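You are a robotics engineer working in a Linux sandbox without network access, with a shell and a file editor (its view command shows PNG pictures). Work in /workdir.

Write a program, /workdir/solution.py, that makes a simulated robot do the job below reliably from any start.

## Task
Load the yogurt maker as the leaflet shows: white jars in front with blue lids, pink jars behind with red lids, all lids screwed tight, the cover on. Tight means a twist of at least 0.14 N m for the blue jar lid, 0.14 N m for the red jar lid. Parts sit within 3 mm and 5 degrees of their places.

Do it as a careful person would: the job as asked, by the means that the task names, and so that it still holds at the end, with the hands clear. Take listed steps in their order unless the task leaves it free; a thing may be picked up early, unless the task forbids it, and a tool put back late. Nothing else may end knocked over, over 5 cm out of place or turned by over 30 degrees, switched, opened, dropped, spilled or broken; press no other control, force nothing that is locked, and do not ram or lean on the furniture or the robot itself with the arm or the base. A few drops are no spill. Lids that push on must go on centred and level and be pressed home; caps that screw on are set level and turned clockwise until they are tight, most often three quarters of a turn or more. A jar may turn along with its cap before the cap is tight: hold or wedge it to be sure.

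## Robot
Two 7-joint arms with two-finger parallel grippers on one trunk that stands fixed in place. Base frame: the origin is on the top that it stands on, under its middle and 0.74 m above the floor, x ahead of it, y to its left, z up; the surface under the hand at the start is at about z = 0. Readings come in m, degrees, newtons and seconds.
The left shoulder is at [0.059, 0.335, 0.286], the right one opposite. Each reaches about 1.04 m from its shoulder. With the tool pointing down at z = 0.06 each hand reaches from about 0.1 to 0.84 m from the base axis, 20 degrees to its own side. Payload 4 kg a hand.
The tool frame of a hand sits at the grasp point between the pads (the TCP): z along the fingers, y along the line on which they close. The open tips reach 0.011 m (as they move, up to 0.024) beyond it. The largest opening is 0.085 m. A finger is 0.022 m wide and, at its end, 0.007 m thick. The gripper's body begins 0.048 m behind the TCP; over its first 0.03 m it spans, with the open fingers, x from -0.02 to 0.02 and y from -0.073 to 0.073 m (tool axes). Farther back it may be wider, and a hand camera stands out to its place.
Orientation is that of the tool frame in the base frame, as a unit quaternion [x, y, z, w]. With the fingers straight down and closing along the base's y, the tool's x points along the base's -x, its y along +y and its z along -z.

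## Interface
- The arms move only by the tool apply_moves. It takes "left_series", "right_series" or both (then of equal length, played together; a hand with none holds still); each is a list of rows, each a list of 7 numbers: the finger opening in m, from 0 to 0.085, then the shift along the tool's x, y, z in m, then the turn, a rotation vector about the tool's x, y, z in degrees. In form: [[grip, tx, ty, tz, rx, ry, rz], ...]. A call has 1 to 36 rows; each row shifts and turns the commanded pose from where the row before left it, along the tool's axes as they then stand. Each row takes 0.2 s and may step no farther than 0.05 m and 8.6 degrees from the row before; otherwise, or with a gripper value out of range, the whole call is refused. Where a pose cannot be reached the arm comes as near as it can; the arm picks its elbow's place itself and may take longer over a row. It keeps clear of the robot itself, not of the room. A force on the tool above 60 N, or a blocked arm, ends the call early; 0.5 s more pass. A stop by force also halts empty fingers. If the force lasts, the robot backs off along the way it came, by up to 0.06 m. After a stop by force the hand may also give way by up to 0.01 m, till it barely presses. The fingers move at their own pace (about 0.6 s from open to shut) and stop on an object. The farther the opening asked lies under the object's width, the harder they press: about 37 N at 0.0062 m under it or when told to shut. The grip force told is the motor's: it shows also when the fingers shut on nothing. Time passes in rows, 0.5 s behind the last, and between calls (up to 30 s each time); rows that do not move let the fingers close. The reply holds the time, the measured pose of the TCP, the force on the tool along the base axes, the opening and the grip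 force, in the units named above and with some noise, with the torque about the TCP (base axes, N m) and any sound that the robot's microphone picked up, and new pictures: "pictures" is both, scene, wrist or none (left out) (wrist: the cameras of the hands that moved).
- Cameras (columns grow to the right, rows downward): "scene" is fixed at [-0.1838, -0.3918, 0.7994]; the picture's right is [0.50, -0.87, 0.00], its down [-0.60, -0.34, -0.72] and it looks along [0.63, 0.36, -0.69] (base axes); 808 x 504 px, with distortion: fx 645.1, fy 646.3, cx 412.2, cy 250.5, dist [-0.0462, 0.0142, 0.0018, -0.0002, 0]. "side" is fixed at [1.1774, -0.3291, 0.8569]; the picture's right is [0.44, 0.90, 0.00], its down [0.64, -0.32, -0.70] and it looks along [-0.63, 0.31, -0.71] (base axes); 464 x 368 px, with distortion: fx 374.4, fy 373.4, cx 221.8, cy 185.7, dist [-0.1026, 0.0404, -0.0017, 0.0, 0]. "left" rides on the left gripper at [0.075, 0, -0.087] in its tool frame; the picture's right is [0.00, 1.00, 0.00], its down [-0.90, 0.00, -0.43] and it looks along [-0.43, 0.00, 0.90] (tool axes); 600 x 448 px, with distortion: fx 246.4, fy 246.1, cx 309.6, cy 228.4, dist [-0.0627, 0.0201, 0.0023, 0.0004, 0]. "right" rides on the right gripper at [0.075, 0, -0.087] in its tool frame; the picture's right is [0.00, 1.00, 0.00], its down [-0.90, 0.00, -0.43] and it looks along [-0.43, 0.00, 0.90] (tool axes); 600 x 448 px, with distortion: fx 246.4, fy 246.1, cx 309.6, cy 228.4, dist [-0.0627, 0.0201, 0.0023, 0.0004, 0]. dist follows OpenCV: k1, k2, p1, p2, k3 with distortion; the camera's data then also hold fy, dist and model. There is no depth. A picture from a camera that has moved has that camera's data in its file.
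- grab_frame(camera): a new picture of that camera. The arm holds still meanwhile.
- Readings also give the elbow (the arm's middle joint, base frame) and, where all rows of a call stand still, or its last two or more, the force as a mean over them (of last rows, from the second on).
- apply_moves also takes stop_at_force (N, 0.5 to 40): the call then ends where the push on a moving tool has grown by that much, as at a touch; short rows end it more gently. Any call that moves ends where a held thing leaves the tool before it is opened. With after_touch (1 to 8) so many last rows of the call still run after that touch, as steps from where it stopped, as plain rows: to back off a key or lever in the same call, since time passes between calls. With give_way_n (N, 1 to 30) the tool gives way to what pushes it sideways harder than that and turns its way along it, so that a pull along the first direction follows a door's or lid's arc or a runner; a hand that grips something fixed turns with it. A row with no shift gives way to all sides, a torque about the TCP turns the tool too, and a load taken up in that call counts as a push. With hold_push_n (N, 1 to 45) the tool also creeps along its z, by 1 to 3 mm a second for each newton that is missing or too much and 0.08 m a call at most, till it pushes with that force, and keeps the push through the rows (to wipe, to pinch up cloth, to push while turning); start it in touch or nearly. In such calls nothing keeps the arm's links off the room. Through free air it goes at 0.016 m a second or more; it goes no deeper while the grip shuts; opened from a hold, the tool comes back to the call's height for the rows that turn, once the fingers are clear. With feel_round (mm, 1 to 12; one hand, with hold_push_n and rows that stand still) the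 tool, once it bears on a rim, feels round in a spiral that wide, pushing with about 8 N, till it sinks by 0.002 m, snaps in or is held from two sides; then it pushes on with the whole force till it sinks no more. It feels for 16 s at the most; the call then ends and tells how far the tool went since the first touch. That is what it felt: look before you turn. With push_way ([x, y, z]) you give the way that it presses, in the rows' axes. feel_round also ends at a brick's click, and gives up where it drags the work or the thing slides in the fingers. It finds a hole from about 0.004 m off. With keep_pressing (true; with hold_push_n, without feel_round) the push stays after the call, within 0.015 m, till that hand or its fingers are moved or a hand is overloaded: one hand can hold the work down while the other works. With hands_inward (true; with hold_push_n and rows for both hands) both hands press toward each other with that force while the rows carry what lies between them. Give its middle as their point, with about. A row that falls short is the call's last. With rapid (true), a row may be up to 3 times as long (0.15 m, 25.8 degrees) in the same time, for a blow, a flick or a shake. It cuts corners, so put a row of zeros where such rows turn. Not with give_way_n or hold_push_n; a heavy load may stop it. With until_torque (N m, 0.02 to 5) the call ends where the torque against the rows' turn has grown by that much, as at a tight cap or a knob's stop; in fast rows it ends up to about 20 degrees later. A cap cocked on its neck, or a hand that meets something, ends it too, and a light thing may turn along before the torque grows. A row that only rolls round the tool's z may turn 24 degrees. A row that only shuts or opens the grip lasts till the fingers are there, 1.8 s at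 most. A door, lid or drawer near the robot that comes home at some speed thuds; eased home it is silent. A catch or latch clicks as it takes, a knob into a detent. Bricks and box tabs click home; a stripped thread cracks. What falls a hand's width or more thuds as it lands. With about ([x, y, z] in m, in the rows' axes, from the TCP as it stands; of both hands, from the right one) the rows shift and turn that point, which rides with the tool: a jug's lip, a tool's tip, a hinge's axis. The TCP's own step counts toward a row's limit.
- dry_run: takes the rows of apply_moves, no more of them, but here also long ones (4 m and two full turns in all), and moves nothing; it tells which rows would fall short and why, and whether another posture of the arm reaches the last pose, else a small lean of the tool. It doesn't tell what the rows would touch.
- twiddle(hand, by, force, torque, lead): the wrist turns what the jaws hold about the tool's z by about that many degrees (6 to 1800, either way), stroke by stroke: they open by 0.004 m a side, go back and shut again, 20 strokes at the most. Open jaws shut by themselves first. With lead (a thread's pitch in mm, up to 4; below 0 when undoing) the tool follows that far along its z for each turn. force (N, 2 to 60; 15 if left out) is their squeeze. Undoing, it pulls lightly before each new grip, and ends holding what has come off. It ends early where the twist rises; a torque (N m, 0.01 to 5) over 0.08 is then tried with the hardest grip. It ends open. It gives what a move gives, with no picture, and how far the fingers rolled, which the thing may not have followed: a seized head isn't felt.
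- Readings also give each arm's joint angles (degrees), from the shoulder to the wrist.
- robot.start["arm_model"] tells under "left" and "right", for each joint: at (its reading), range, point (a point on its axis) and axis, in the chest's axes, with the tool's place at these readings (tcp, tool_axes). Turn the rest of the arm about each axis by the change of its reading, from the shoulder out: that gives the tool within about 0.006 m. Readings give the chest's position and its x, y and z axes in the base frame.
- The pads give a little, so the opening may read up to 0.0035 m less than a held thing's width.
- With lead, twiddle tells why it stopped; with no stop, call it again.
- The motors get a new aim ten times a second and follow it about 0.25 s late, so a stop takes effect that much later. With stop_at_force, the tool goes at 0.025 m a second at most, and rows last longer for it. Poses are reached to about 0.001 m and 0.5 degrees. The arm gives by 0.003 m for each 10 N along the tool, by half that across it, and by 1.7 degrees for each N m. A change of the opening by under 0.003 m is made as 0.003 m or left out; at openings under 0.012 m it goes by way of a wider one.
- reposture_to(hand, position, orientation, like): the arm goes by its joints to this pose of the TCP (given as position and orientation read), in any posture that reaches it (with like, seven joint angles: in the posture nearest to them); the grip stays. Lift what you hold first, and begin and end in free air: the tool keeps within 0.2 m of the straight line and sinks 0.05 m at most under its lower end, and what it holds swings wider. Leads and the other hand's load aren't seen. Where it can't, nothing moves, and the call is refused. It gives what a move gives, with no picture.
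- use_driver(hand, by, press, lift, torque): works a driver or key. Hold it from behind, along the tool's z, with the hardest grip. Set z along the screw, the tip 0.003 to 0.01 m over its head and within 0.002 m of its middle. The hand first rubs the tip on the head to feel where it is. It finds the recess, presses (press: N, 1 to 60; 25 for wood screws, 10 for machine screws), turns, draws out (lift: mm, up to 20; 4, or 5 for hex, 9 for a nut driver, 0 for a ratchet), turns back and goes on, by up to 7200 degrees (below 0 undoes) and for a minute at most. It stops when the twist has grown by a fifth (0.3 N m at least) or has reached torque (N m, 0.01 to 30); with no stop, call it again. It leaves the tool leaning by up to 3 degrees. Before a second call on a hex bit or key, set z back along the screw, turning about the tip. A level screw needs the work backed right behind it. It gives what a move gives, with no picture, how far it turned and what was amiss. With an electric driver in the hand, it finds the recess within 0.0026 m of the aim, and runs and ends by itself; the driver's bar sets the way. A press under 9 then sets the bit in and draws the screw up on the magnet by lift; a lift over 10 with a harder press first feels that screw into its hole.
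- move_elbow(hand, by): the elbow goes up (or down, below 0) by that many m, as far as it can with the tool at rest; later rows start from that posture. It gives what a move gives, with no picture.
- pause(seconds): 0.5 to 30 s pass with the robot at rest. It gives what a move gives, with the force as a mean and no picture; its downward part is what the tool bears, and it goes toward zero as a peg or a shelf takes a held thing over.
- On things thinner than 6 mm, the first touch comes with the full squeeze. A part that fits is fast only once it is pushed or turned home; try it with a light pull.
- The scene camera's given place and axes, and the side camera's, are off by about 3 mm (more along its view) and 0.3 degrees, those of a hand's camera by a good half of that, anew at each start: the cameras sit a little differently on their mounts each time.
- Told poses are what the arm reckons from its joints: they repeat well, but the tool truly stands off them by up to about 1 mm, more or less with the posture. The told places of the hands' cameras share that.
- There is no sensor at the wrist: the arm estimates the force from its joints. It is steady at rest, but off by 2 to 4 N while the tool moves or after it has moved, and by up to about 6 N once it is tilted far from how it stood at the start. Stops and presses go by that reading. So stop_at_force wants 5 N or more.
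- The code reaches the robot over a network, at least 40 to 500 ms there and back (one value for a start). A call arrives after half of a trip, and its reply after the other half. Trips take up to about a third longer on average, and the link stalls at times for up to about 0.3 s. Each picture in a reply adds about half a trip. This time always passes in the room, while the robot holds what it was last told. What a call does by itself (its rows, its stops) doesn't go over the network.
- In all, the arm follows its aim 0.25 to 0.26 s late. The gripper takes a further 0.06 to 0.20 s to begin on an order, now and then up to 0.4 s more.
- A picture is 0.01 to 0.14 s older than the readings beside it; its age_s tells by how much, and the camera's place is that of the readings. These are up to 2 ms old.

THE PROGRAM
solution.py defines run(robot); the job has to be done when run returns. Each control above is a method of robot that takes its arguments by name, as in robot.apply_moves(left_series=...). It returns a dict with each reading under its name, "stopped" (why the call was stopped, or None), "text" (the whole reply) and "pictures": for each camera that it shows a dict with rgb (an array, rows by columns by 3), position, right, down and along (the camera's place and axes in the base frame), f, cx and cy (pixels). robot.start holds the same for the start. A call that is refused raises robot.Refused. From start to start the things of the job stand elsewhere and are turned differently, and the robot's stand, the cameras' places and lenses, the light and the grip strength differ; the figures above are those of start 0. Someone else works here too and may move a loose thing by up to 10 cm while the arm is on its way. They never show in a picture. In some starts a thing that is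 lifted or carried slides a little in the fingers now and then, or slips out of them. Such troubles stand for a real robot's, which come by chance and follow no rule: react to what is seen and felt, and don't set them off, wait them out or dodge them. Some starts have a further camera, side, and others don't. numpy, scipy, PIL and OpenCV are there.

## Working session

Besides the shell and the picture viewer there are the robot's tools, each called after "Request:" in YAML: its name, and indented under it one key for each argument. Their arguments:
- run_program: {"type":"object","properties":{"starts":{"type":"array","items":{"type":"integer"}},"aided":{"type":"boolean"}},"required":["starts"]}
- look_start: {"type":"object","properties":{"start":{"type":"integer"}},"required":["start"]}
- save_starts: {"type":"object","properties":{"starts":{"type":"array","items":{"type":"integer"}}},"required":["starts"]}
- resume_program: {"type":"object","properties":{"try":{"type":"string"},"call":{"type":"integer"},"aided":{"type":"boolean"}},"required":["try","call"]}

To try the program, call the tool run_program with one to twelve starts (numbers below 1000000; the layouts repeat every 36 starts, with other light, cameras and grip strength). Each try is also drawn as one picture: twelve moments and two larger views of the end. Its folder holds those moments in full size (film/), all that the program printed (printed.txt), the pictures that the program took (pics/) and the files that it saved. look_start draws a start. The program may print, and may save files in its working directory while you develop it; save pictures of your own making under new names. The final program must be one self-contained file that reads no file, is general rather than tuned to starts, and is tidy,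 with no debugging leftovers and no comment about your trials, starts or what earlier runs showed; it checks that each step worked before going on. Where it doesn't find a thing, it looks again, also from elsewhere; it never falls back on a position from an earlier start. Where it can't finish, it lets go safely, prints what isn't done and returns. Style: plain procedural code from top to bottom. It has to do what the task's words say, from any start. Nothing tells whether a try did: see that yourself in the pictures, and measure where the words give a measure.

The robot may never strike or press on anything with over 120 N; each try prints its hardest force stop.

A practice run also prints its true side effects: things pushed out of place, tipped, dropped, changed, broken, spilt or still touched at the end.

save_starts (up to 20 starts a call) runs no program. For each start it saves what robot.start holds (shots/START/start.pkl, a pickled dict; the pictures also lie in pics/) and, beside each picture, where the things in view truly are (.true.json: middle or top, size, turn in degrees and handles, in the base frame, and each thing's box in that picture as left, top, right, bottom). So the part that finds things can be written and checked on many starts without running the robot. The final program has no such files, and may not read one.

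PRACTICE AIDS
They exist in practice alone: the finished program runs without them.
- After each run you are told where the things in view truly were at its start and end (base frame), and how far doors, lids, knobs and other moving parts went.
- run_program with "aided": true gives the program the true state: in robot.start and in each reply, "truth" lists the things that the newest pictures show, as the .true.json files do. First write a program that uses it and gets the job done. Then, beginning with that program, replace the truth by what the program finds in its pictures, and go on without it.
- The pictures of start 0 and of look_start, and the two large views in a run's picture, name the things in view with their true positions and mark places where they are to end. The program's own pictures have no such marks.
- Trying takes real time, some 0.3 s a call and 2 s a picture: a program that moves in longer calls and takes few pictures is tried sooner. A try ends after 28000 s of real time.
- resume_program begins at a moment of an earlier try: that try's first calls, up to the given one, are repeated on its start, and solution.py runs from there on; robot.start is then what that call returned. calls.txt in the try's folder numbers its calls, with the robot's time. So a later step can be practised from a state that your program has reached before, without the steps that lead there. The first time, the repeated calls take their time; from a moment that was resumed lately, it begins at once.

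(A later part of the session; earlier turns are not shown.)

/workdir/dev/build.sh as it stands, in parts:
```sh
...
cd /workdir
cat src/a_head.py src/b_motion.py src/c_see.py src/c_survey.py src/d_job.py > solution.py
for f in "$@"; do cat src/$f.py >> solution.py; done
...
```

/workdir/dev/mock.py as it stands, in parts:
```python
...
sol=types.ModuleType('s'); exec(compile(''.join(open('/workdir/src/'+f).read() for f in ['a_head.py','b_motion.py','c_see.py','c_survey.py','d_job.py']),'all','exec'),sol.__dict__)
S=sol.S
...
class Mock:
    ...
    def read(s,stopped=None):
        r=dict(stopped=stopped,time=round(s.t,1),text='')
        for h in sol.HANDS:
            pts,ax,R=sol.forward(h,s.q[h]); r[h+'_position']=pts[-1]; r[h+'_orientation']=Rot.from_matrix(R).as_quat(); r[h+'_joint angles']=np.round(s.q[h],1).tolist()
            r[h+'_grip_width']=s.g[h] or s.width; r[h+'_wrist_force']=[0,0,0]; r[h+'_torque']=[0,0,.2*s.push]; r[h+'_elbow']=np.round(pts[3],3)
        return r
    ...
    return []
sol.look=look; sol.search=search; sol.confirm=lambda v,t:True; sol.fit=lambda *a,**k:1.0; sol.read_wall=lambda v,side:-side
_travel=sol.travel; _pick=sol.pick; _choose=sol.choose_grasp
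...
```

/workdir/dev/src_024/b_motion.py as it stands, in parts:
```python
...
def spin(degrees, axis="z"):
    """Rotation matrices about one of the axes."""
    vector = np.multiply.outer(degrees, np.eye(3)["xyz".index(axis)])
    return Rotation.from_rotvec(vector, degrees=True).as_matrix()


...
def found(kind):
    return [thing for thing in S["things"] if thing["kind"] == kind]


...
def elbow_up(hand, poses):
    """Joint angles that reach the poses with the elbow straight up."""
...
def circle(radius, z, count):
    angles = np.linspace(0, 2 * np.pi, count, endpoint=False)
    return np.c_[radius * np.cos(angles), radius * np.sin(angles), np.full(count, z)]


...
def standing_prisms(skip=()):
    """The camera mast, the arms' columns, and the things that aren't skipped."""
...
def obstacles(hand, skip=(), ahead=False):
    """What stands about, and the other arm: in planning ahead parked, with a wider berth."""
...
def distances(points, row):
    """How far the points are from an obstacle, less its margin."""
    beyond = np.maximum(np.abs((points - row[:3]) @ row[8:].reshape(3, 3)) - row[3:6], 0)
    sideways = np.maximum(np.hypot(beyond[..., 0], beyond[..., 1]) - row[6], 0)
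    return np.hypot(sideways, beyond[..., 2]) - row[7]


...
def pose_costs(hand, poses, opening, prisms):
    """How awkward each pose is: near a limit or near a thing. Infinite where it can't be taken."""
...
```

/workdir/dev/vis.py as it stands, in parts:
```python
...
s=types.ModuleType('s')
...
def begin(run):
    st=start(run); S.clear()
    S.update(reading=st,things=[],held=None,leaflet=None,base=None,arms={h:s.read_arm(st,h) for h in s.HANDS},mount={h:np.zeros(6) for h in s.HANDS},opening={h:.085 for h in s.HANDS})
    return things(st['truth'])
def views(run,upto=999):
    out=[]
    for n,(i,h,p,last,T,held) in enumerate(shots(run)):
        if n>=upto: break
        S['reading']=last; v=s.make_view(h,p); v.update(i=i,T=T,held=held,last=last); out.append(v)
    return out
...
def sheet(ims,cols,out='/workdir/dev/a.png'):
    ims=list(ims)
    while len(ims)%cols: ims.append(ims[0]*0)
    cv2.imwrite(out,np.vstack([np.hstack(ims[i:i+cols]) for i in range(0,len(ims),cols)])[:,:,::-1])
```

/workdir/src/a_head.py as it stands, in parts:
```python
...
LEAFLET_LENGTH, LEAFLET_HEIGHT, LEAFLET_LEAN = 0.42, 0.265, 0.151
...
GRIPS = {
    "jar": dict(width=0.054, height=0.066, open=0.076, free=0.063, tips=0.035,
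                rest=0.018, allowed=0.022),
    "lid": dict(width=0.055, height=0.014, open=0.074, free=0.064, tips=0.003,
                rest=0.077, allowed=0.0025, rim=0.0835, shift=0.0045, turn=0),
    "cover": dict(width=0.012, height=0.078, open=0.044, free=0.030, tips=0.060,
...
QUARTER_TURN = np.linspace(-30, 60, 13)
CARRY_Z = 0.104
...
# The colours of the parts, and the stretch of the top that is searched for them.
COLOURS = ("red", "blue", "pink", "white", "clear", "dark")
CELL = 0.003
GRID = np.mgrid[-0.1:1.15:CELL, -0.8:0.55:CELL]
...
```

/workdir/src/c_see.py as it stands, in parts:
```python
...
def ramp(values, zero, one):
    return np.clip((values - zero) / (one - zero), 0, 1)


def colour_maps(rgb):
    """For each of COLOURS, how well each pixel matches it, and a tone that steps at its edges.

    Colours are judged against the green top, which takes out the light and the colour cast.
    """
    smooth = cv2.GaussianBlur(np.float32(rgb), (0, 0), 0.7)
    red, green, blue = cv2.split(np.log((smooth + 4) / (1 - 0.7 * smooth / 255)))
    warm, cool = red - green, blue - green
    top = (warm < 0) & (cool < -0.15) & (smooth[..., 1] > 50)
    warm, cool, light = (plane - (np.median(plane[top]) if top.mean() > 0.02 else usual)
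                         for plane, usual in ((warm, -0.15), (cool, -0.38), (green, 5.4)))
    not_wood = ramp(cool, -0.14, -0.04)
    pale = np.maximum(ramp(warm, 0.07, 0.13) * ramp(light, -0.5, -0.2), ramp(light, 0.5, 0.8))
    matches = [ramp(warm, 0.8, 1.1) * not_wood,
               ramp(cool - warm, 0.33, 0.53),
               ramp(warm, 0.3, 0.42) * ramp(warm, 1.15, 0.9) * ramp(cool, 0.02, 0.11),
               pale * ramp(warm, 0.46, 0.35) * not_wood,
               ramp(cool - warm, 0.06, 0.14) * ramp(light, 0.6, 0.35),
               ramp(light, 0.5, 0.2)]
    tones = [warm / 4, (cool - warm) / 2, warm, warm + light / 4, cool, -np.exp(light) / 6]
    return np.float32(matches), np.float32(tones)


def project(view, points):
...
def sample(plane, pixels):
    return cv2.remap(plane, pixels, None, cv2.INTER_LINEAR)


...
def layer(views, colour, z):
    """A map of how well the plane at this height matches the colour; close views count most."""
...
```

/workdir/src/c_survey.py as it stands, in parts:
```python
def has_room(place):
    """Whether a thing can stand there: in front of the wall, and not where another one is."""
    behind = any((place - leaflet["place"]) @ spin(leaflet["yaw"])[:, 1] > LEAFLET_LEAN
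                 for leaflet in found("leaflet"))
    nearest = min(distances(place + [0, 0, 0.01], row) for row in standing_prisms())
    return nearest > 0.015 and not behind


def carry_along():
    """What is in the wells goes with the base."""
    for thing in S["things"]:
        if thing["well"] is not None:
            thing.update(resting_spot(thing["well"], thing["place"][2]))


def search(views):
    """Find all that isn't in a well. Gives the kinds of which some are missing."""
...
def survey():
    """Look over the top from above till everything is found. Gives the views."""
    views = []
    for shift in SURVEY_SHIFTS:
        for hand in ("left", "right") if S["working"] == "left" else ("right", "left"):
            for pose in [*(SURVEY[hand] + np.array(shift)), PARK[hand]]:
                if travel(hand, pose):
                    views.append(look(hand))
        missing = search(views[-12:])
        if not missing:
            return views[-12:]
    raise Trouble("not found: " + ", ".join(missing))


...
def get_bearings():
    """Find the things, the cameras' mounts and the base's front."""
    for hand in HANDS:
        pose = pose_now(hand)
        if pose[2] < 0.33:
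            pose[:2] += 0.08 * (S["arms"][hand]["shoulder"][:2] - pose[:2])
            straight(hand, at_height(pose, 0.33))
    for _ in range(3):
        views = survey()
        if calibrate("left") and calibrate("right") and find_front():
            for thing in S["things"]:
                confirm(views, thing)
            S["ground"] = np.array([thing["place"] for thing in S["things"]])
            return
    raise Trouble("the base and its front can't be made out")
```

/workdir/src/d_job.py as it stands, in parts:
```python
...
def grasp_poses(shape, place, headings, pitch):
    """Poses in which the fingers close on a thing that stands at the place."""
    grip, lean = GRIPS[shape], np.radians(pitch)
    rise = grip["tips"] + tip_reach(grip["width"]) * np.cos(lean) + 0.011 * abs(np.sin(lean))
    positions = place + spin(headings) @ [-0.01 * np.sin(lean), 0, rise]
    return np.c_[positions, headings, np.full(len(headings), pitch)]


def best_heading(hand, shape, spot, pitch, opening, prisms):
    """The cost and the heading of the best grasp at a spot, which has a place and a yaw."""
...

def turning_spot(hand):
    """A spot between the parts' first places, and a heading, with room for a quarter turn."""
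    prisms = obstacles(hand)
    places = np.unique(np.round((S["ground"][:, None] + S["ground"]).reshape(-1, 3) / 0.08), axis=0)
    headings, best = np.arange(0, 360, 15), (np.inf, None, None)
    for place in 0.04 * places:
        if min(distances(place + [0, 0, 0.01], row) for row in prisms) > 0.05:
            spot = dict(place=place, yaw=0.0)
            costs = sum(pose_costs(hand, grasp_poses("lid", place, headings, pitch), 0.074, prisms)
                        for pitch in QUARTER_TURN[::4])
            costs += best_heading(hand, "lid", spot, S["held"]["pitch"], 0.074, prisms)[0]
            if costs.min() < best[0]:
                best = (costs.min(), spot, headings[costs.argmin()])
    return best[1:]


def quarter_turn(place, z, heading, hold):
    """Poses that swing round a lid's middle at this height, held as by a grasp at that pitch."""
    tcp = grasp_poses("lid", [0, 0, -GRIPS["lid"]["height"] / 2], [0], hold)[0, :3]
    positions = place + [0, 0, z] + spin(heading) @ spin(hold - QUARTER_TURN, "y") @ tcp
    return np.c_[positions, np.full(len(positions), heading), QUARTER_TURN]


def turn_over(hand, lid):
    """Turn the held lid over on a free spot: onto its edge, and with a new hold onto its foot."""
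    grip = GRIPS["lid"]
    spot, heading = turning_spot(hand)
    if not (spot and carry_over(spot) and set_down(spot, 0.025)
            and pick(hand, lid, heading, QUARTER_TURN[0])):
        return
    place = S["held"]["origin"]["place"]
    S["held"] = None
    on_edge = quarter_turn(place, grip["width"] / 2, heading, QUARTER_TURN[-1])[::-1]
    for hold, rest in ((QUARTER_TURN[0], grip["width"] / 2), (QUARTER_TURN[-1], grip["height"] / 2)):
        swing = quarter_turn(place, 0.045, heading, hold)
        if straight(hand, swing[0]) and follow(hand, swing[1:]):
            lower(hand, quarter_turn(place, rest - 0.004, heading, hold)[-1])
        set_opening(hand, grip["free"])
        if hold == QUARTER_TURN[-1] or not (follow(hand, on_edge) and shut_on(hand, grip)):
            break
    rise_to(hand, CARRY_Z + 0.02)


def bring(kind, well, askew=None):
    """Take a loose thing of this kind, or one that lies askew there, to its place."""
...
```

```bash
cd /workdir; sed -i 's/sol.confirm=lambda v,t:True/sol.confirm=lambda *a:True/' dev/mock.py; time FLIP=1 python3 dev/mock.py 0 1 2 29 2>&1 | tail -20 | cut -c1-600
```

```text
0 cpu 18 sim 1413 calls 627 pics 112 rep 33 el 8 r0:2 r0:2 l0:3 r0:1 <0.64,-0.12,90 0s> r-35:1 r0:0 r30:4 <0.64,-0.12,90 0s> r-35:4 r0:0 r15:4 <0.48,-0.12,0 0s> r-35:4 r0:0 r0:2 r0:3 r0:4 r0:1 <0.56,-0.16,15 1s> r-35:1 r0:1 r0:2 <0.56,-0.16,15 2s> r-35:2 r0:1 r0:2 <0.56,-0.16,15 2s> r-35:2 r0:1 l30:7 ['LIMIT right [ 99.  20.  69. 136. -68.  -3.  34.] [ 0.454 -0.138  0.195]', 'LIMIT right [124.  35. 124. 136. -59.  37.  42.] [ 0.439 -0.15   0.229]', 'no way right [  0.37  -0.48   0.5  -25.    25.  ]->[  0.57  -0.16   0.13  15.   -35.  ]'] 
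1 cpu 20 sim 1472 calls 649 pics 114 rep 34 el 9 l0:3 l0:2 r0:3 l0:2 <0.52,-0.12,30 1s> l-35:2 l0:0 r0:1 <0.52,-0.12,15 1s> r-35:1 r0:0 r30:4 <0.52,-0.12,15 1s> r-35:4 r0:0 r0:2 l0:4 l0:6 l0:1 <0.32,-0.12,300 2s> l-35:1 l0:1 l0:2 <0.32,-0.12,300 2s> l-35:2 l0:1 r15:3 <0.52,-0.12,15 2s> r-35:3 r0:1 l45:9 ['LIMIT right [103.  -4.  74. 124.  20.  34. -28.] [ 0.429 -0.189  0.27 ]', 'LIMIT right [102. -16.  63. 118.  29.  53. -40.] [ 0.409 -0.202  0.296]', 'LIMIT right [ 83.   9.  61. 134. -19.   4.   7.] [ 0.467 -0.163  0.214]'] 
2 cpu 19 sim 1519 calls 676 pics 118 rep 31 el 12 r0:2 l0:3 l0:3 r0:1 <0.52,-0.52,0 1s> r-35:1 r0:0 r0:2 <0.52,-0.52,0 1s> r-35:2 r0:0 r0:3 <0.52,-0.52,0 1s> r-35:3 r0:0 r0:2 r0:4 r0:5 r0:1 <0.52,-0.52,315 2s> r-35:1 r0:1 r0:2 <0.52,-0.52,315 2s> r-35:2 r0:1 l0:2 <0.20,-0.16,285 2s> l-35:2 l0:1 r0:2 ['LIMIT left [ 77.  56.   5. 145.   4. -76.  -4.] [ 0.195 -0.141  0.051]'] 
29 cpu 20 sim 1518 calls 655 pics 114 rep 35 el 15 l15:3 l0:2 l0:3 r-30:6 <0.32,0.12,75 1s> r-35:6 r0:1 l15:7 <0.44,0.20,30 1s> l-35:7 l0:0 l-15:6 <0.44,0.20,30 1s> l-35:6 l0:0 l0:3 l0:3 r0:6 l0:2 <0.40,0.08,285 2s> l-35:2 l0:1 l0:2 <0.40,0.08,285 2s> l-35:2 l0:1 r-30:8 <0.32,0.12,60 2s> r-35:8 r0:2 r0:2 ['no way right [  0.32   0.12   0.13  22.5  -30.  ]->[  0.32   0.13   0.13  75.   -35.  ]', 'LIMIT left [-38.  36. -63. 128.  85.   1. -37.] [0.472 0.114 0.178]', 'LIMIT left [-45.  57. -96. 128.  86.  42. -40.] [0.488 0.124 0.197]'] 
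real	0m41.177s
user	1m17.486s
sys	0m0.082s
```

```bash
cd /workdir; python3 - <<'E'
f='src/d_job.py'
t=open(f).read()
a=t.index('def turning_spot(hand):'); b=t.index('def turn_over(hand, lid):')
new='''def quarter_turn(place, z, heading, hold):
    """Poses that swing round a lid's middle at this height, held as by a grasp at that pitch."""
    tcp = grasp_poses("lid", [0, 0, -GRIPS["lid"]["height"] / 2], [0], hold)[0, :3]
    positions = place + [0, 0, z] + spin(heading) @ spin(hold - QUARTER_TURN, "y") @ tcp
    return np.c_[positions, np.full(len(positions), heading), QUARTER_TURN]


def turning_spot(hand):
    """A spot between the parts' first places, and a heading, that suit a quarter turn."""
    prisms, opening = obstacles(hand), GRIPS["lid"]["open"]
    between = (S["ground"][:, None] + S["ground"]).reshape(-1, 3) / 2
    best = (np.inf, None, None)
    for place in 0.04 * np.unique(np.round(between / 0.04), axis=0):
        if min(distances(place + [0, 0, 0.01], row) for row in prisms) < 0.05:
            continue
        spot = dict(place=place, yaw=0.0)
        arriving = best_heading(hand, "lid", spot, S["held"]["pitch"], opening, prisms)[0]
        for heading in range(0, 360, 15):
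            swings = np.array([quarter_turn(place, z, heading, 0) for z in (0.005, CARRY_Z)])
            cost = arriving + np.abs(np.diff(elbow_up(hand, swings), axis=1)).max() ** 2 / 100
            if cost < best[0]:
                cost += pose_costs(hand, np.vstack(swings[:, ::3]), opening, prisms).max()
            if cost < best[0]:
                best = (cost, spot, heading)
    return best[1:]


'''
open(f,'w').write(t[:a]+new+t[b:])
E
time FLIP=1 python3 dev/mock.py 2>&1 | sed 's/ [lr]-\?[0-9]*:[0-9]*//g' | cut -c1-420
```

```text
multiprocessing.pool.RemoteTraceback: 
"""
Traceback (most recent call last):
  File "/workdir/dev/mock.py", line 99, in one
    with contextlib.redirect_stdout(out): sol.run(m)
                                          ~~~~~~~^^^
  File "all", line 1315, in run
  File "all", line 1266, in close_jar
  File "all", line 1177, in bring
  File "all", line 1147, in turn_over
  File "/workdir/dev/mock.py", line 94, in spot
    t=time.time(); r=_spot(hand); S['robot'].plans.append('<%s %.0fs>'%(r[0] and '%.2f,%.2f,%d'%(*r[0]['place'][:2],r[1]),time.time()-t)); return r
                     ~~~~~^^^^^^
  File "all", line 1136, in turning_spot
  File "all", line 182, in elbow_up
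  File "all", line 176, in wrist_offset
  File "all", line 88, in orientation
  File "all", line 80, in spin
  File "scipy/spatial/transform/_rotation.pyx", line 1280, in scipy.spatial.transform._rotation.Rotation.from_rotvec
ValueError: Expected `rot_vec` to have shape (3,) or (N, 3), got (2, 13, 3)
"""

The above exception was the direct cause of the following exception:

Traceback (most recent call last):
  File "/workdir/dev/mock.py", line 104, in <module>
    for o in Pool(2).imap(one,[(n,seed and seed*100+n) for n in starts]): print(o,flush=True)
             ~~~~~~~~~~~~^^^^^^^^^^^^^^^^^^^^^^^^^^^^^^^^^^^^^^^^^^^^^^^
ValueError: Expected `rot_vec` to have shape (3,) or (N, 3), got (2, 13, 3)
real	0m3.114s
user	0m5.565s
sys	0m0.096s
```

```bash
cd /workdir; python3 - <<'E'
def sub(f,a,b,n=1):
    t=open(f).read(); assert t.count(a)>=1,(f,a); open(f,'w').write(t.replace(a,b) if n==0 else t.replace(a,b,n))
sub('src/d_job.py','''            swings = np.array([quarter_turn(place, z, heading, 0) for z in (0.005, CARRY_Z)])
            cost = arriving + np.abs(np.diff(elbow_up(hand, swings), axis=1)).max() ** 2 / 100
            if cost < best[0]:
                cost += pose_costs(hand, np.vstack(swings[:, ::3]), opening, prisms).max()
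''','''            low, high = (quarter_turn(place, z, heading, 0) for z in (0.005, CARRY_Z))
            poses = np.vstack([low, high[::-1]])
            cost = arriving + np.abs(np.diff(elbow_up(hand, poses), axis=0)).max() ** 2 / 100
            if cost < best[0]:
                cost += pose_costs(hand, poses, opening, prisms).max()
''')
E
time FLIP=1 python3 dev/mock.py 2>&1 | sed 's/ [lr]-\?[0-9]*:[0-9]*//g' | cut -c1-420
```

```text
0 cpu 23 sim 1436 calls 634 pics 114 rep 26 el 9 <None 1s> <None 1s> <0.48,-0.12,0 1s> <0.64,-0.12,90 3s> <0.64,-0.12,90 3s> <0.64,-0.12,90 3s> ['LIMIT right [ 99.  20.  69. 136. -68.  -3.  34.] [ 0.454 -0.138  0.195]', 'LIMIT right [124.  35. 124. 136. -59.  37.  42.] [ 0.439 -0.15   0.229]'] 
1 cpu 25 sim 1525 calls 670 pics 118 rep 23 el 11 <0.52,-0.12,30 1s> <0.64,-0.20,105 2s> <0.64,-0.20,105 2s> <0.40,-0.16,210 3s> <0.40,-0.16,210 3s> <0.64,-0.20,105 4s> ['no way left [ 0.53  0.08  0.19 -2.   45.  ]->[ 0.4   0.31  0.5  -4.   25.  ]'] 
2 cpu 28 sim 1543 calls 678 pics 118 rep 35 el 10 <0.52,-0.52,0 2s> <0.52,-0.52,0 3s> <0.52,-0.52,0 3s> <0.28,0.12,150 3s> <0.28,0.12,150 3s> <0.20,-0.12,195 3s>  
3 cpu 25 sim 1523 calls 666 pics 118 rep 20 el 10 <0.32,-0.00,195 1s> <0.56,-0.16,120 2s> <0.56,-0.16,120 2s> <0.64,-0.16,105 3s> <0.48,-0.12,30 3s> <0.68,-0.16,105 4s>  
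4 cpu 28 sim 1524 calls 667 pics 118 rep 23 el 10 <0.48,-0.16,225 3s> <0.48,-0.16,120 3s> <0.48,-0.16,120 3s> <0.40,-0.16,210 3s> <0.40,-0.16,210 3s> <0.68,-0.20,105 4s>  
5 cpu 27 sim 1497 calls 646 pics 116 rep 18 el 7 <None 3s> <0.56,-0.16,135 2s> <0.56,-0.16,135 2s> <0.32,0.16,135 3s> <0.40,-0.16,210 2s> <0.52,-0.16,120 4s>  
6 cpu 27 sim 1516 calls 672 pics 118 rep 23 el 15 <0.24,0.04,330 2s> <0.60,-0.16,120 3s> <0.60,-0.16,120 3s> <0.44,-0.12,30 3s> <0.48,-0.12,30 3s> <0.68,-0.16,90 4s>  
7 cpu 25 sim 1552 calls 670 pics 118 rep 26 el 13 <0.16,0.08,150 2s> <0.44,-0.16,135 2s> <0.44,-0.16,135 2s> <0.16,0.16,180 3s> <0.16,0.16,180 3s> <0.16,0.16,180 3s>  
8 cpu 25 sim 1527 calls 671 pics 118 rep 24 el 12 <0.36,0.08,60 1s> <0.56,-0.16,120 1s> <0.56,-0.16,120 2s> <0.56,-0.16,120 3s> <0.56,-0.16,120 3s> <0.56,-0.16,120 3s>  
9 cpu 24 sim 1530 calls 670 pics 118 rep 24 el 9 <0.56,-0.16,120 1s> <0.28,0.08,60 1s> <0.56,-0.16,120 2s> <0.48,-0.12,30 2s> <0.60,-0.16,120 4s> <0.60,-0.16,120 4s>  
10 cpu 22 sim 1518 calls 667 pics 118 rep 26 el 8 <0.36,-0.12,15 0s> <0.40,-0.16,45 0s> <0.56,-0.16,120 1s> <0.40,-0.16,45 2s> <0.40,-0.16,210 3s> <0.60,-0.16,120 5s>  
11 cpu 24 sim 1500 calls 653 pics 116 rep 25 el 10 <None 2s> <0.28,0.08,345 2s> <0.28,0.08,345 2s> <0.36,-0.12,15 2s> <0.28,0.12,150 4s> <0.28,0.12,150 3s>  
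12 cpu 24 sim 1419 calls 615 pics 112 rep 21 el 7 <None 2s> <None 2s> <None 1s> <0.28,-0.12,195 2s> <0.44,-0.12,120 4s> <0.44,-0.12,120 4s> ['LIMIT left [ 83.  36.  67. 117. -71.  13.  36.] [0.569 0.086 0.213]'] 
13 cpu 30 sim 1509 calls 662 pics 118 rep 21 el 9 <0.28,-0.00,225 3s> <0.52,-0.12,30 3s> <0.56,-0.16,120 2s> <0.68,-0.20,105 4s> <0.68,-0.20,105 4s> <0.68,-0.20,105 5s>  
14 cpu 27 sim 1518 calls 660 pics 116 rep 29 el 10 <0.48,-0.48,75 2s> <0.48,-0.48,75 2s> <None 2s> <0.16,0.12,165 3s> <0.16,-0.12,195 3s> <0.16,0.12,165 3s>  
15 cpu 32 sim 1409 calls 616 pics 112 rep 22 el 9 <None 3s> <None 4s> <None 4s> <0.40,-0.20,210 3s> <0.24,0.08,150 4s> <0.24,0.08,150 4s>  
16 cpu 28 sim 1539 calls 667 pics 118 rep 20 el 9 <0.48,-0.16,30 2s> <0.48,-0.16,105 2s> <0.48,-0.16,105 2s> <0.28,0.12,165 3s> <0.68,-0.20,105 4s> <0.68,-0.20,105 4s>  
17 cpu 29 sim 1573 calls 679 pics 118 rep 33 el 8 <0.40,0.12,345 2s> <0.40,0.12,225 2s> <0.40,0.12,345 2s> <0.52,0.04,225 4s> <0.52,0.04,225 4s> <0.52,0.04,225 5s>  
18 cpu 27 sim 1521 calls 672 pics 118 rep 29 el 9 <0.36,-0.16,0 2s> <0.36,-0.16,0 2s> <0.60,-0.16,90 2s> <0.28,-0.20,0 3s> <0.40,-0.20,210 3s> <0.64,-0.20,105 5s>  
19 cpu 25 sim 1538 calls 672 pics 118 rep 28 el 10 <0.32,0.04,225 1s> <0.28,0.04,165 2s> <0.28,0.04,165 2s> <0.48,-0.12,30 3s> <0.36,0.04,315 4s> <0.52,-0.12,135 3s>  
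20 cpu 24 sim 1565 calls 674 pics 118 rep 25 el 14 <0.36,-0.12,0 2s> <0.16,0.16,180 1s> <0.16,0.16,180 1s> <0.16,0.16,180 3s> <0.16,0.16,180 3s> <0.16,0.16,180 4s>  
21 cpu 24 sim 1420 calls 615 pics 112 rep 19 el 7 <None 2s> <None 2s> <None 2s> <0.40,-0.12,15 3s> <0.48,-0.12,120 4s> <0.48,-0.12,120 4s>  
22 cpu 29 sim 1503 calls 659 pics 118 rep 16 el 10 <0.52,-0.16,120 3s> <0.52,-0.16,120 3s> <0.52,-0.16,120 3s> <0.68,-0.20,105 3s> <0.68,-0.20,105 3s> <0.68,-0.20,105 4s>  
23 cpu 28 sim 1503 calls 661 pics 116 rep 34 el 9 <0.36,-0.40,90 2s> <0.56,-0.48,315 3s> <None 3s> <0.48,-0.48,75 3s> <0.48,-0.48,75 3s> <0.16,-0.12,195 3s>  
24 cpu 28 sim 1493 calls 648 pics 116 rep 22 el 9 <None 2s> <0.32,-0.12,135 2s> <0.32,-0.12,135 2s> <0.44,-0.16,15 3s> <0.24,0.08,165 4s> <0.24,0.08,165 4s>  
25 cpu 25 sim 1530 calls 666 pics 116 rep 36 el 13 <0.40,-0.48,75 2s> <0.40,-0.48,75 2s> <None 1s> <0.16,0.16,165 3s> <0.16,-0.16,180 2s> <0.16,-0.16,180 3s>  
26 cpu 26 sim 1546 calls 671 pics 118 rep 22 el 10 <0.36,-0.16,0 2s> <0.60,-0.16,120 2s> <0.60,-0.16,120 2s> <0.36,-0.16,210 3s> <0.60,-0.16,120 4s> <0.60,-0.16,120 4s>  
27 cpu 28 sim 1517 calls 665 pics 118 rep 20 el 10 <0.44,-0.16,45 3s> <0.48,-0.16,120 2s> <0.48,-0.16,120 2s> <0.60,-0.16,300 3s> <0.60,-0.16,120 4s> <0.60,-0.16,120 4s>  
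28 cpu 22 sim 1520 calls 663 pics 118 rep 19 el 8 <0.56,-0.12,45 1s> <0.56,-0.16,120 1s> <0.56,-0.16,120 1s> <0.48,-0.12,30 2s> <0.56,-0.16,120 4s> <0.56,-0.16,120 3s>  
29 cpu 31 sim 1575 calls 681 pics 118 rep 33 el 13 <0.36,0.08,330 2s> <0.44,0.20,240 2s> <0.44,0.20,240 2s> <0.40,0.08,60 4s> <0.40,0.08,60 5s> <0.40,0.04,315 4s>  
30 cpu 32 sim 1476 calls 640 pics 114 rep 30 el 9 <0.32,0.08,225 2s> <None 3s> <None 3s> <0.44,0.04,60 4s> <0.44,0.04,60 5s> <0.40,0.08,315 4s>  
31 cpu 31 sim 1498 calls 662 pics 116 rep 38 el 7 <None 2s> <0.44,-0.44,75 2s> <0.44,-0.44,75 2s> <0.24,-0.20,345 4s> <0.24,-0.20,345 5s> <0.24,-0.20,345 6s>  
32 cpu 31 sim 1521 calls 665 pics 116 rep 33 el 15 <0.32,0.20,225 2s> <0.32,0.20,225 2s> <None 3s> <0.40,0.20,240 3s> <0.40,0.20,240 5s> <0.40,0.20,240 5s>  
33 cpu 24 sim 1548 calls 665 pics 116 rep 32 el 11 <None 2s> <0.20,0.16,90 2s> <0.20,0.16,90 1s> <0.48,-0.12,30 2s> <0.20,0.16,180 3s> <0.20,0.16,180 3s> ['LIMIT right [  5.  13. -48. 129. -28.  -2.  46.] [0.32  0.046 0.233]', 'no way left [ 0.59  0.09  0.19 -4.   45.  ]->[ 0.4   0.31  0.5  -4.   25.  ]'] 
34 cpu 27 sim 1474 calls 640 pics 114 rep 34 el 7 <None 2s> <0.36,0.12,225 2s> <None 2s> <0.44,0.08,315 2s> <0.52,0.04,225 4s> <0.36,0.12,150 3s>  
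35 cpu 22 sim 1537 calls 671 pics 118 rep 27 el 8 <0.28,0.04,45 1s> <0.60,-0.16,120 2s> <0.60,-0.16,120 2s> <0.48,-0.12,30 2s> <0.48,-0.12,30 2s> <0.64,-0.16,105 4s>  
real	8m3.311s
user	15m49.741s
sys	0m0.227s
```

```bash
cd /workdir; cat > dev/t14.py <<'E'
import sys; sys.path.insert(0,'/workdir/dev')
from vis import *
ims=[]
for run in sys.argv[1:]:
    run='/workdir/runs/'+run; T=begin(run); V=[v for v in views(run,8) if v['i']>0][:6]
    pts=np.dstack([*s.GRID,np.zeros(s.GRID[0].shape)]); tot=0;w=.05
    for v in V:
        px=s.project(v,pts); d=np.linalg.norm(pts-v['position'],axis=2); seen=s.sample(v['free'],px)*v['position'][2]/d**3
        tot=tot+seen[...,None]*cv2.remap(np.float32(v['rgb']),px,None,1); w=w+seen
    ims.append(np.uint8(tot/w[...,None])[::-1,::-1].copy())
sheet(ims,3)
E
python3 dev/t14.py 024_start12 024_start30 021_start2 024_start35 024_start1 024_start32
```

```text
(no output)
```

View /workdir/dev/a.png

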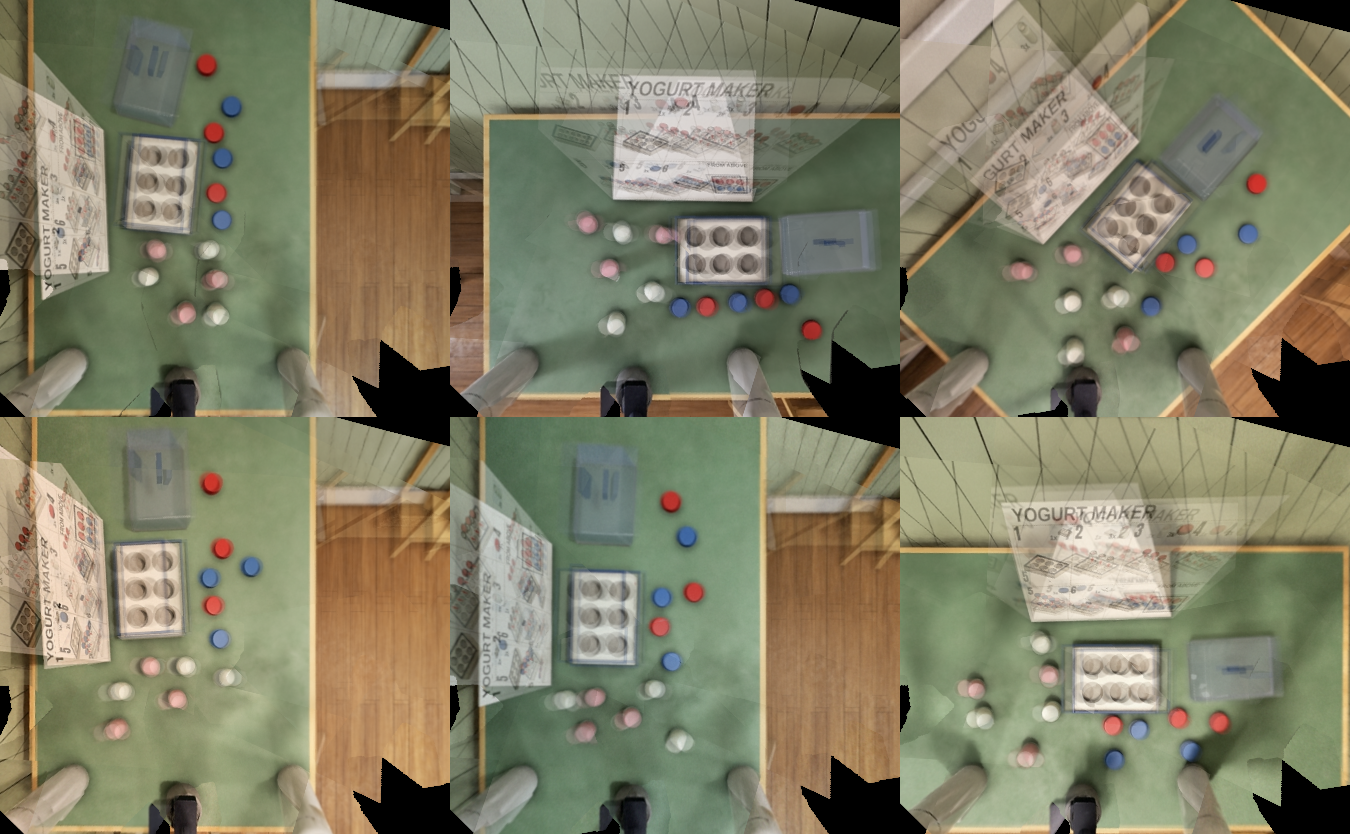

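```bash
cd /workdir; python3 - <<'E'
def sub(f,a,b,n=1):
    t=open(f).read(); assert t.count(a)>=1,(f,a); open(f,'w').write(t.replace(a,b) if n==0 else t.replace(a,b,n))
sub('src/a_head.py','"clear", "dark")','"clear", "dark", "green")')
sub('src/c_see.py','''               ramp(light, 0.5, 0.2)]
''','''               ramp(light, 0.5, 0.2),
               ramp(np.hypot(warm, cool), 0.24, 0.16)]
''')
sub('src/c_survey.py','''            S["ground"] = np.array([thing["place"] for thing in S["things"]])
''','')
sub('src/c_see.py','''def carry_along():''','''def bare_places(views):
    """Places on the top that have nothing but its green round them."""
    bare = cv2.erode(layer(views, COLOURS.index("green"), 0), np.ones((33, 33)), borderValue=0)
    places = np.dstack([*GRID, 0 * bare])[::16, ::16]
    return [place for place in places[bare[::16, ::16] > 0.5] if has_room(place)]


def carry_along():''')
sub('src/c_survey.py','''        if not missing:
''','''        if not missing:
            S["bare"] = bare_places(views[-12:])
''')
f='src/d_job.py'
t=open(f).read()
a=t.index('def turning_spot(hand):'); b=t.index('def turn_over(hand, lid):')
new='''def turning_spot(hand, lid):
    """A bare spot near the held lid, and a heading, that suit a quarter turn."""
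    prisms, opening = obstacles(hand), GRIPS["lid"]["open"]
    best = (np.inf, None, None)
    for place in sorted(S["bare"], key=lambda place: np.linalg.norm(place - lid["place"])):
        spot, arriving = dict(place=place, yaw=0.0), 5 * np.linalg.norm(place - lid["place"])
        if arriving < best[0]:
            arriving += best_heading(hand, "lid", spot, S["held"]["pitch"], opening, prisms)[0]
        for heading in range(0, 360, 15) if arriving < best[0] else ():
            low, high = (quarter_turn(place, z, heading, 0) for z in (0.005, CARRY_Z))
            poses = np.vstack([low, high[::-1]])
            cost = arriving + np.abs(np.diff(elbow_up(hand, poses), axis=0)).max() ** 2 / 100
            if cost < best[0]:
                cost += pose_costs(hand, poses, opening, prisms).max()
            if cost < best[0]:
                best = (cost, spot, heading)
    return best[1:]


'''
open(f,'w').write(t[:a]+new+t[b:])
sub(f,'turning_spot(hand)\n','turning_spot(hand, lid)\n')
f='dev/mock.py'
sub(f,'def spot(hand):','def spot(hand,lid):'); sub(f,'_spot(hand)','_spot(hand,lid)')
sub(f,'sol.look=look;','''def bare(views):
    P=np.dstack([*sol.GRID,0*sol.GRID[0]])[::16,::16].reshape(-1,3); lf=sol.found('leaflet')[0]; y=(P-lf['place'])@sol.spin(lf['yaw'])[:,1]
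    P=P[(y>-.53)&(P[:,0]>0)&(P[:,0]<.9)&(P[:,1]>-.6)&(P[:,1]<.35)]
    d=np.min([sol.distances(P+[0,0,.01],r) for r in sol.standing_prisms()],0)
    return [p for p in P[d>.07] if sol.has_room(p)]
sol.bare_places=bare
sol.look=look;''')
E
cat > dev/t15.py <<'E'
import sys; sys.path.insert(0,'/workdir/dev')
from vis import *
ims=[]
for run in sys.argv[1:]:
    run='/workdir/runs/'+run; T=begin(run); V=[v for v in views(run,8) if v['i']>0][:6]
    pts=np.dstack([*s.GRID,np.zeros(s.GRID[0].shape)]); tot=0;w=.05
    for v in V:
        px=s.project(v,pts); d=np.linalg.norm(pts-v['position'],axis=2); seen=s.sample(v['free'],px)*v['position'][2]/d**3
        tot=tot+seen[...,None]*cv2.remap(np.float32(v['rgb']),px,None,1); w=w+seen
    im=np.uint8(tot/w[...,None]); S['base']=dict(yaw=0.); s.search(V)
    for p in s.bare_places(V): cv2.circle(im,(int((p[1]+.8)/.003),int((p[0]+.1)/.003)),2,(255,255,0),-1)
    ims.append(im[::-1,::-1].copy())
sheet(ims,4)
E
python3 dev/t15.py 024_start12 024_start30 021_start2 024_start35 024_start1 024_start32 024_start29 021_start3
```

```text
Traceback (most recent call last):
  File "<stdin>", line 10, in <module>
  File "<stdin>", line 2, in sub
AssertionError: ('src/c_see.py', 'def carry_along():')
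Traceback (most recent call last):
  File "/workdir/dev/t15.py", line 11, in <module>
    for p in s.bare_places(V): cv2.circle(im,(int((p[1]+.8)/.003),int((p[0]+.1)/.003)),2,(255,255,0),-1)
             ^^^^^^^^^^^^^
AttributeError: module 's' has no attribute 'bare_places'
```

View /workdir/dev/a.png

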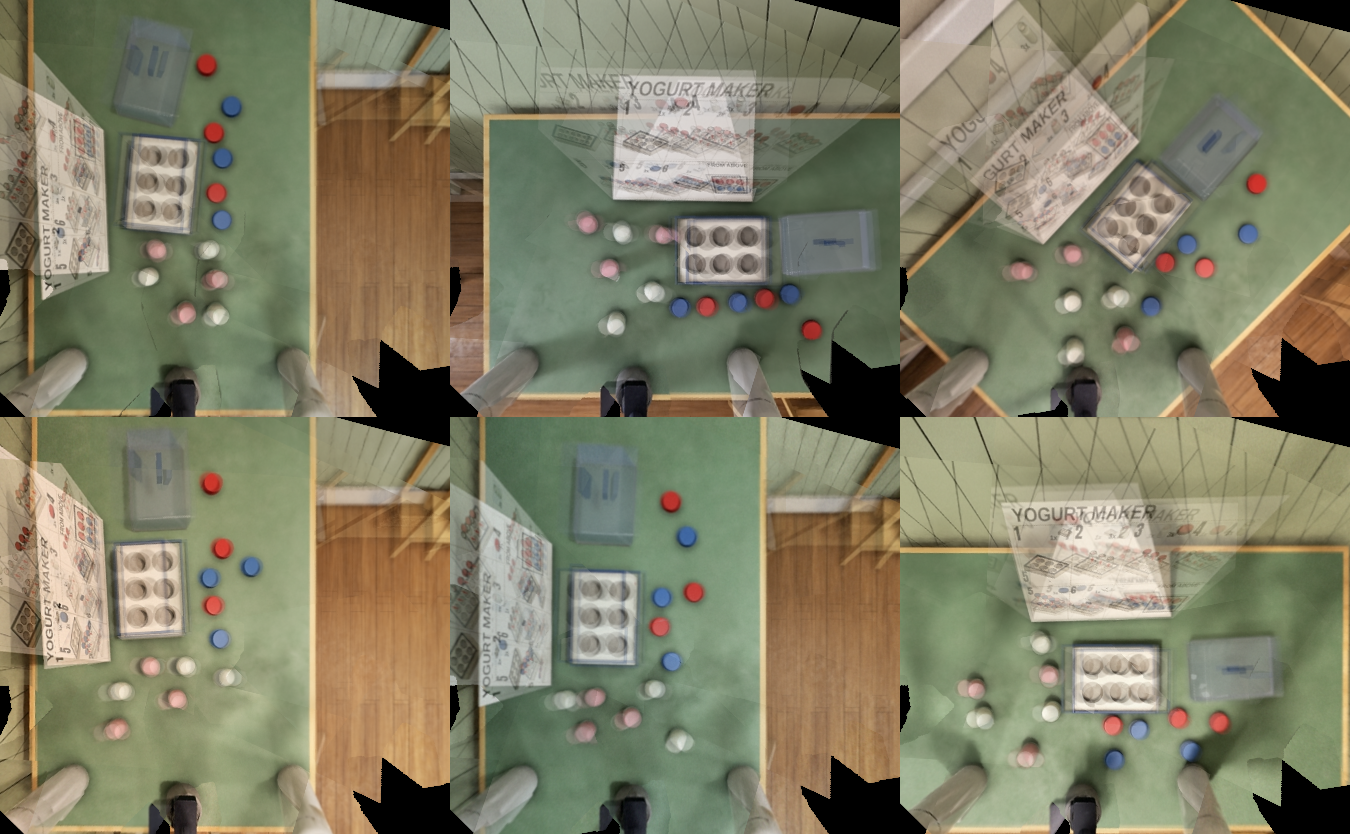

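```bash
cd /workdir; python3 - <<'E'
def sub(f,a,b,n=1):
    t=open(f).read(); assert t.count(a)>=1,(f,a); open(f,'w').write(t.replace(a,b) if n==0 else t.replace(a,b,n))
sub('src/c_survey.py','''def carry_along():''','''def bare_places(views):
    """Places on the top that have nothing but its green round them."""
    bare = cv2.erode(layer(views, COLOURS.index("green"), 0), np.ones((33, 33)), borderValue=0)
    places = np.dstack([*GRID, 0 * bare])[::16, ::16]
    return [place for place in places[bare[::16, ::16] > 0.5] if has_room(place)]


def carry_along():''')
sub('src/c_survey.py','''        if not missing:
''','''        if not missing:
            S["bare"] = bare_places(views[-12:])
''')
f='src/d_job.py'
t=open(f).read()
a=t.index('def turning_spot(hand):'); b=t.index('def turn_over(hand, lid):')
new='''def turning_spot(hand, lid):
    """A bare spot near the held lid, and a heading, that suit a quarter turn."""
    prisms, opening = obstacles(hand), GRIPS["lid"]["open"]
    best = (np.inf, None, None)
    for place in sorted(S["bare"], key=lambda place: np.linalg.norm(place - lid["place"])):
        spot, arriving = dict(place=place, yaw=0.0), 5 * np.linalg.norm(place - lid["place"])
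        if arriving < best[0]:
            arriving += best_heading(hand, "lid", spot, S["held"]["pitch"], opening, prisms)[0]
        for heading in range(0, 360, 15) if arriving < best[0] else ():
            low, high = (quarter_turn(place, z, heading, 0) for z in (0.005, CARRY_Z))
            poses = np.vstack([low, high[::-1]])
            cost = arriving + np.abs(np.diff(elbow_up(hand, poses), axis=0)).max() ** 2 / 100
            if cost < best[0]:
                cost += pose_costs(hand, poses, opening, prisms).max()
            if cost < best[0]:
                best = (cost, spot, heading)
    return best[1:]


'''
open(f,'w').write(t[:a]+new+t[b:])
sub(f,'turning_spot(hand)\n','turning_spot(hand, lid)\n')
f='dev/mock.py'
sub(f,'def spot(hand):','def spot(hand,lid):'); sub(f,'_spot(hand)','_spot(hand,lid)')
sub(f,'sol.look=look;','''def bare(views):
    P=np.dstack([*sol.GRID,0*sol.GRID[0]])[::16,::16].reshape(-1,3); lf=sol.found('leaflet')[0]; y=(P-lf['place'])@sol.spin(lf['yaw'])[:,1]
    P=P[(y>-.53)&(P[:,0]>0)&(P[:,0]<.9)&(P[:,1]>-.6)&(P[:,1]<.35)]
    d=np.min([sol.distances(P+[0,0,.01],r) for r in sol.standing_prisms()],0)
    return [p for p in P[d>.07] if sol.has_room(p)]
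sol.bare_places=bare
sol.look=look;''')
E
python3 dev/t15.py 024_start12 024_start30 021_start2 024_start35 024_start1 024_start32 024_start29 021_start3
```

```text
(no output)
```

View /workdir/dev/a.png

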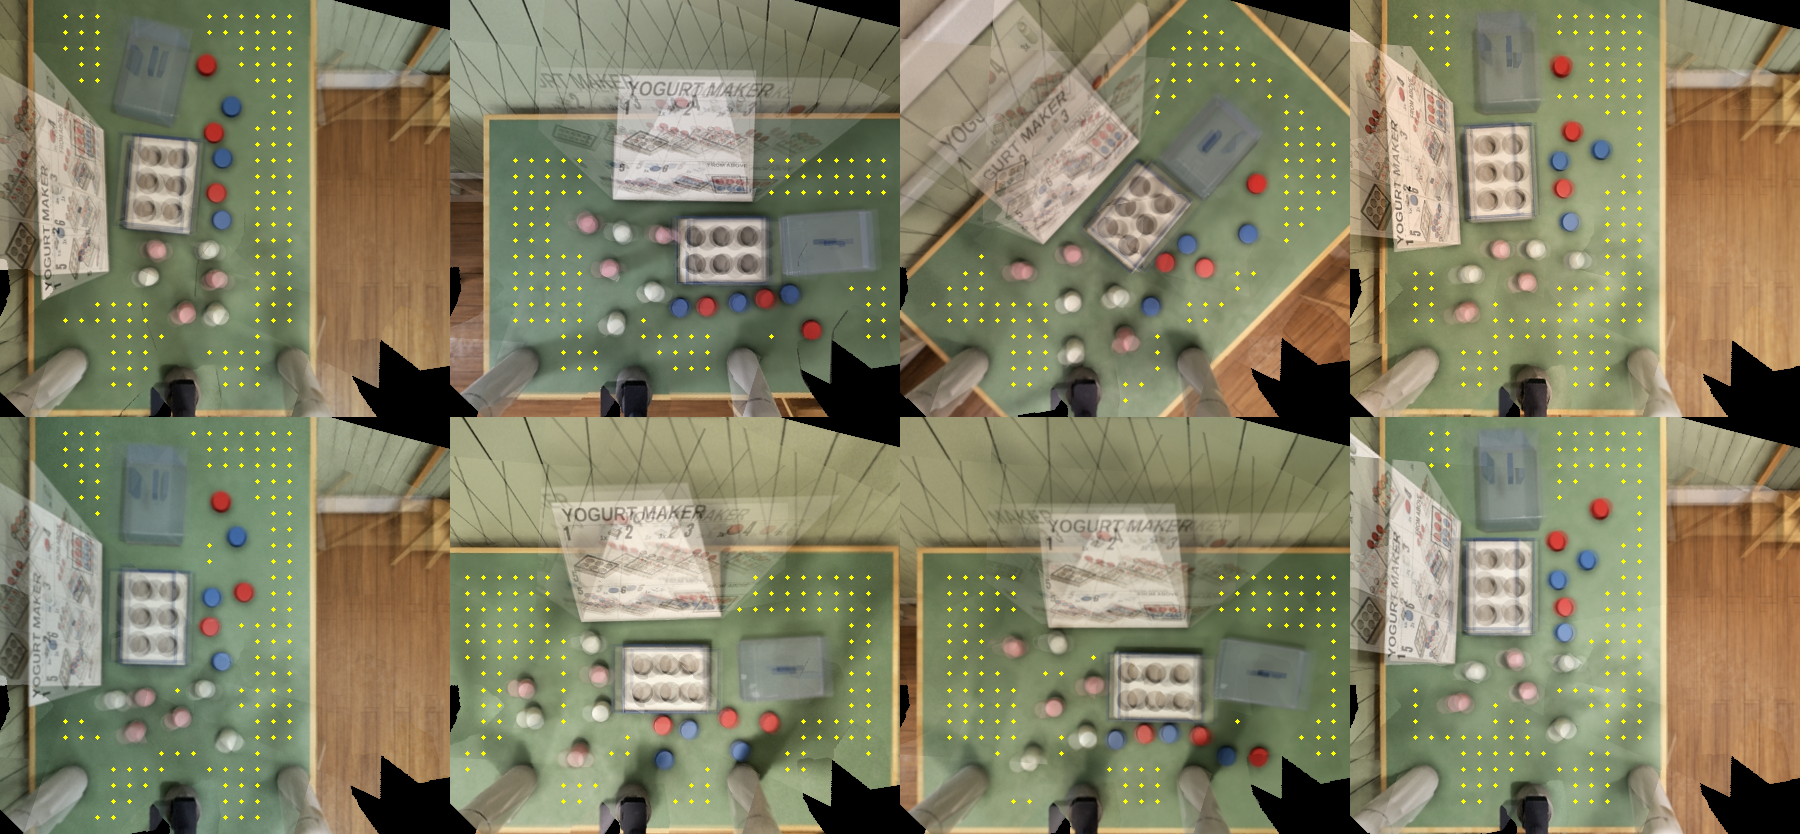

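```bash
cd /workdir; python3 - <<'E'
def sub(f,a,b,n=1):
    t=open(f).read(); assert t.count(a)>=1,(f,a); open(f,'w').write(t.replace(a,b) if n==0 else t.replace(a,b,n))
sub('src/c_survey.py','''    """Places on the top that have nothing but its green round them."""''','''    """Places well in front of the wall that have nothing but the top's green round them."""''')
sub('src/c_survey.py','''    return [place for place in places[bare[::16, ::16] > 0.5] if has_room(place)]''','''    return places[(bare[::16, ::16] > 0.5) & (behind_leaflet(places) < -0.1)]''')
sub('src/c_survey.py','''    behind = any((place - leaflet["place"]) @ spin(leaflet["yaw"])[:, 1] > LEAFLET_LEAN
                 for leaflet in found("leaflet"))
''','')
sub('src/c_survey.py','return nearest > 0.015 and not behind','return nearest > 0.015 and behind_leaflet(place) < LEAFLET_LEAN') if 'return nearest > 0.015 and not behind' in open('src/c_survey.py').read() else print('elsewhere')
E
grep -n "def has_room" -A8 src/c_see.py src/c_survey.py; grep -n "leaflet" src/b_motion.py
```

```text
src/c_survey.py:3:def has_room(place):
src/c_survey.py-4-    """Whether a thing can stand there: in front of the wall, and not where another one is."""
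src/c_survey.py-5-    nearest = min(distances(place + [0, 0, 0.01], row) for row in standing_prisms())
src/c_survey.py-6-    return nearest > 0.015 and behind_leaflet(place) < LEAFLET_LEAN
src/c_survey.py-7-
src/c_survey.py-8-
src/c_survey.py-9-def bare_places(views):
src/c_survey.py-10-    """Places well in front of the wall that have nothing but the top's green round them."""
src/c_survey.py-11-    bare = cv2.erode(layer(views, COLOURS.index("green"), 0), np.ones((33, 33)), borderValue=0)
207:    if shape == "leaflet":
378:    for leaflet in found("leaflet"):
379:        # The wall is behind the leaflet: the elbow keeps in front of it, or near its shoulder.
380:        chain = forward(hand, followed)[0] - leaflet["place"]
381:        shoulder, elbow = (chain[:, [1, 3]] @ spin(leaflet["yaw"])[:, 1]).T
```

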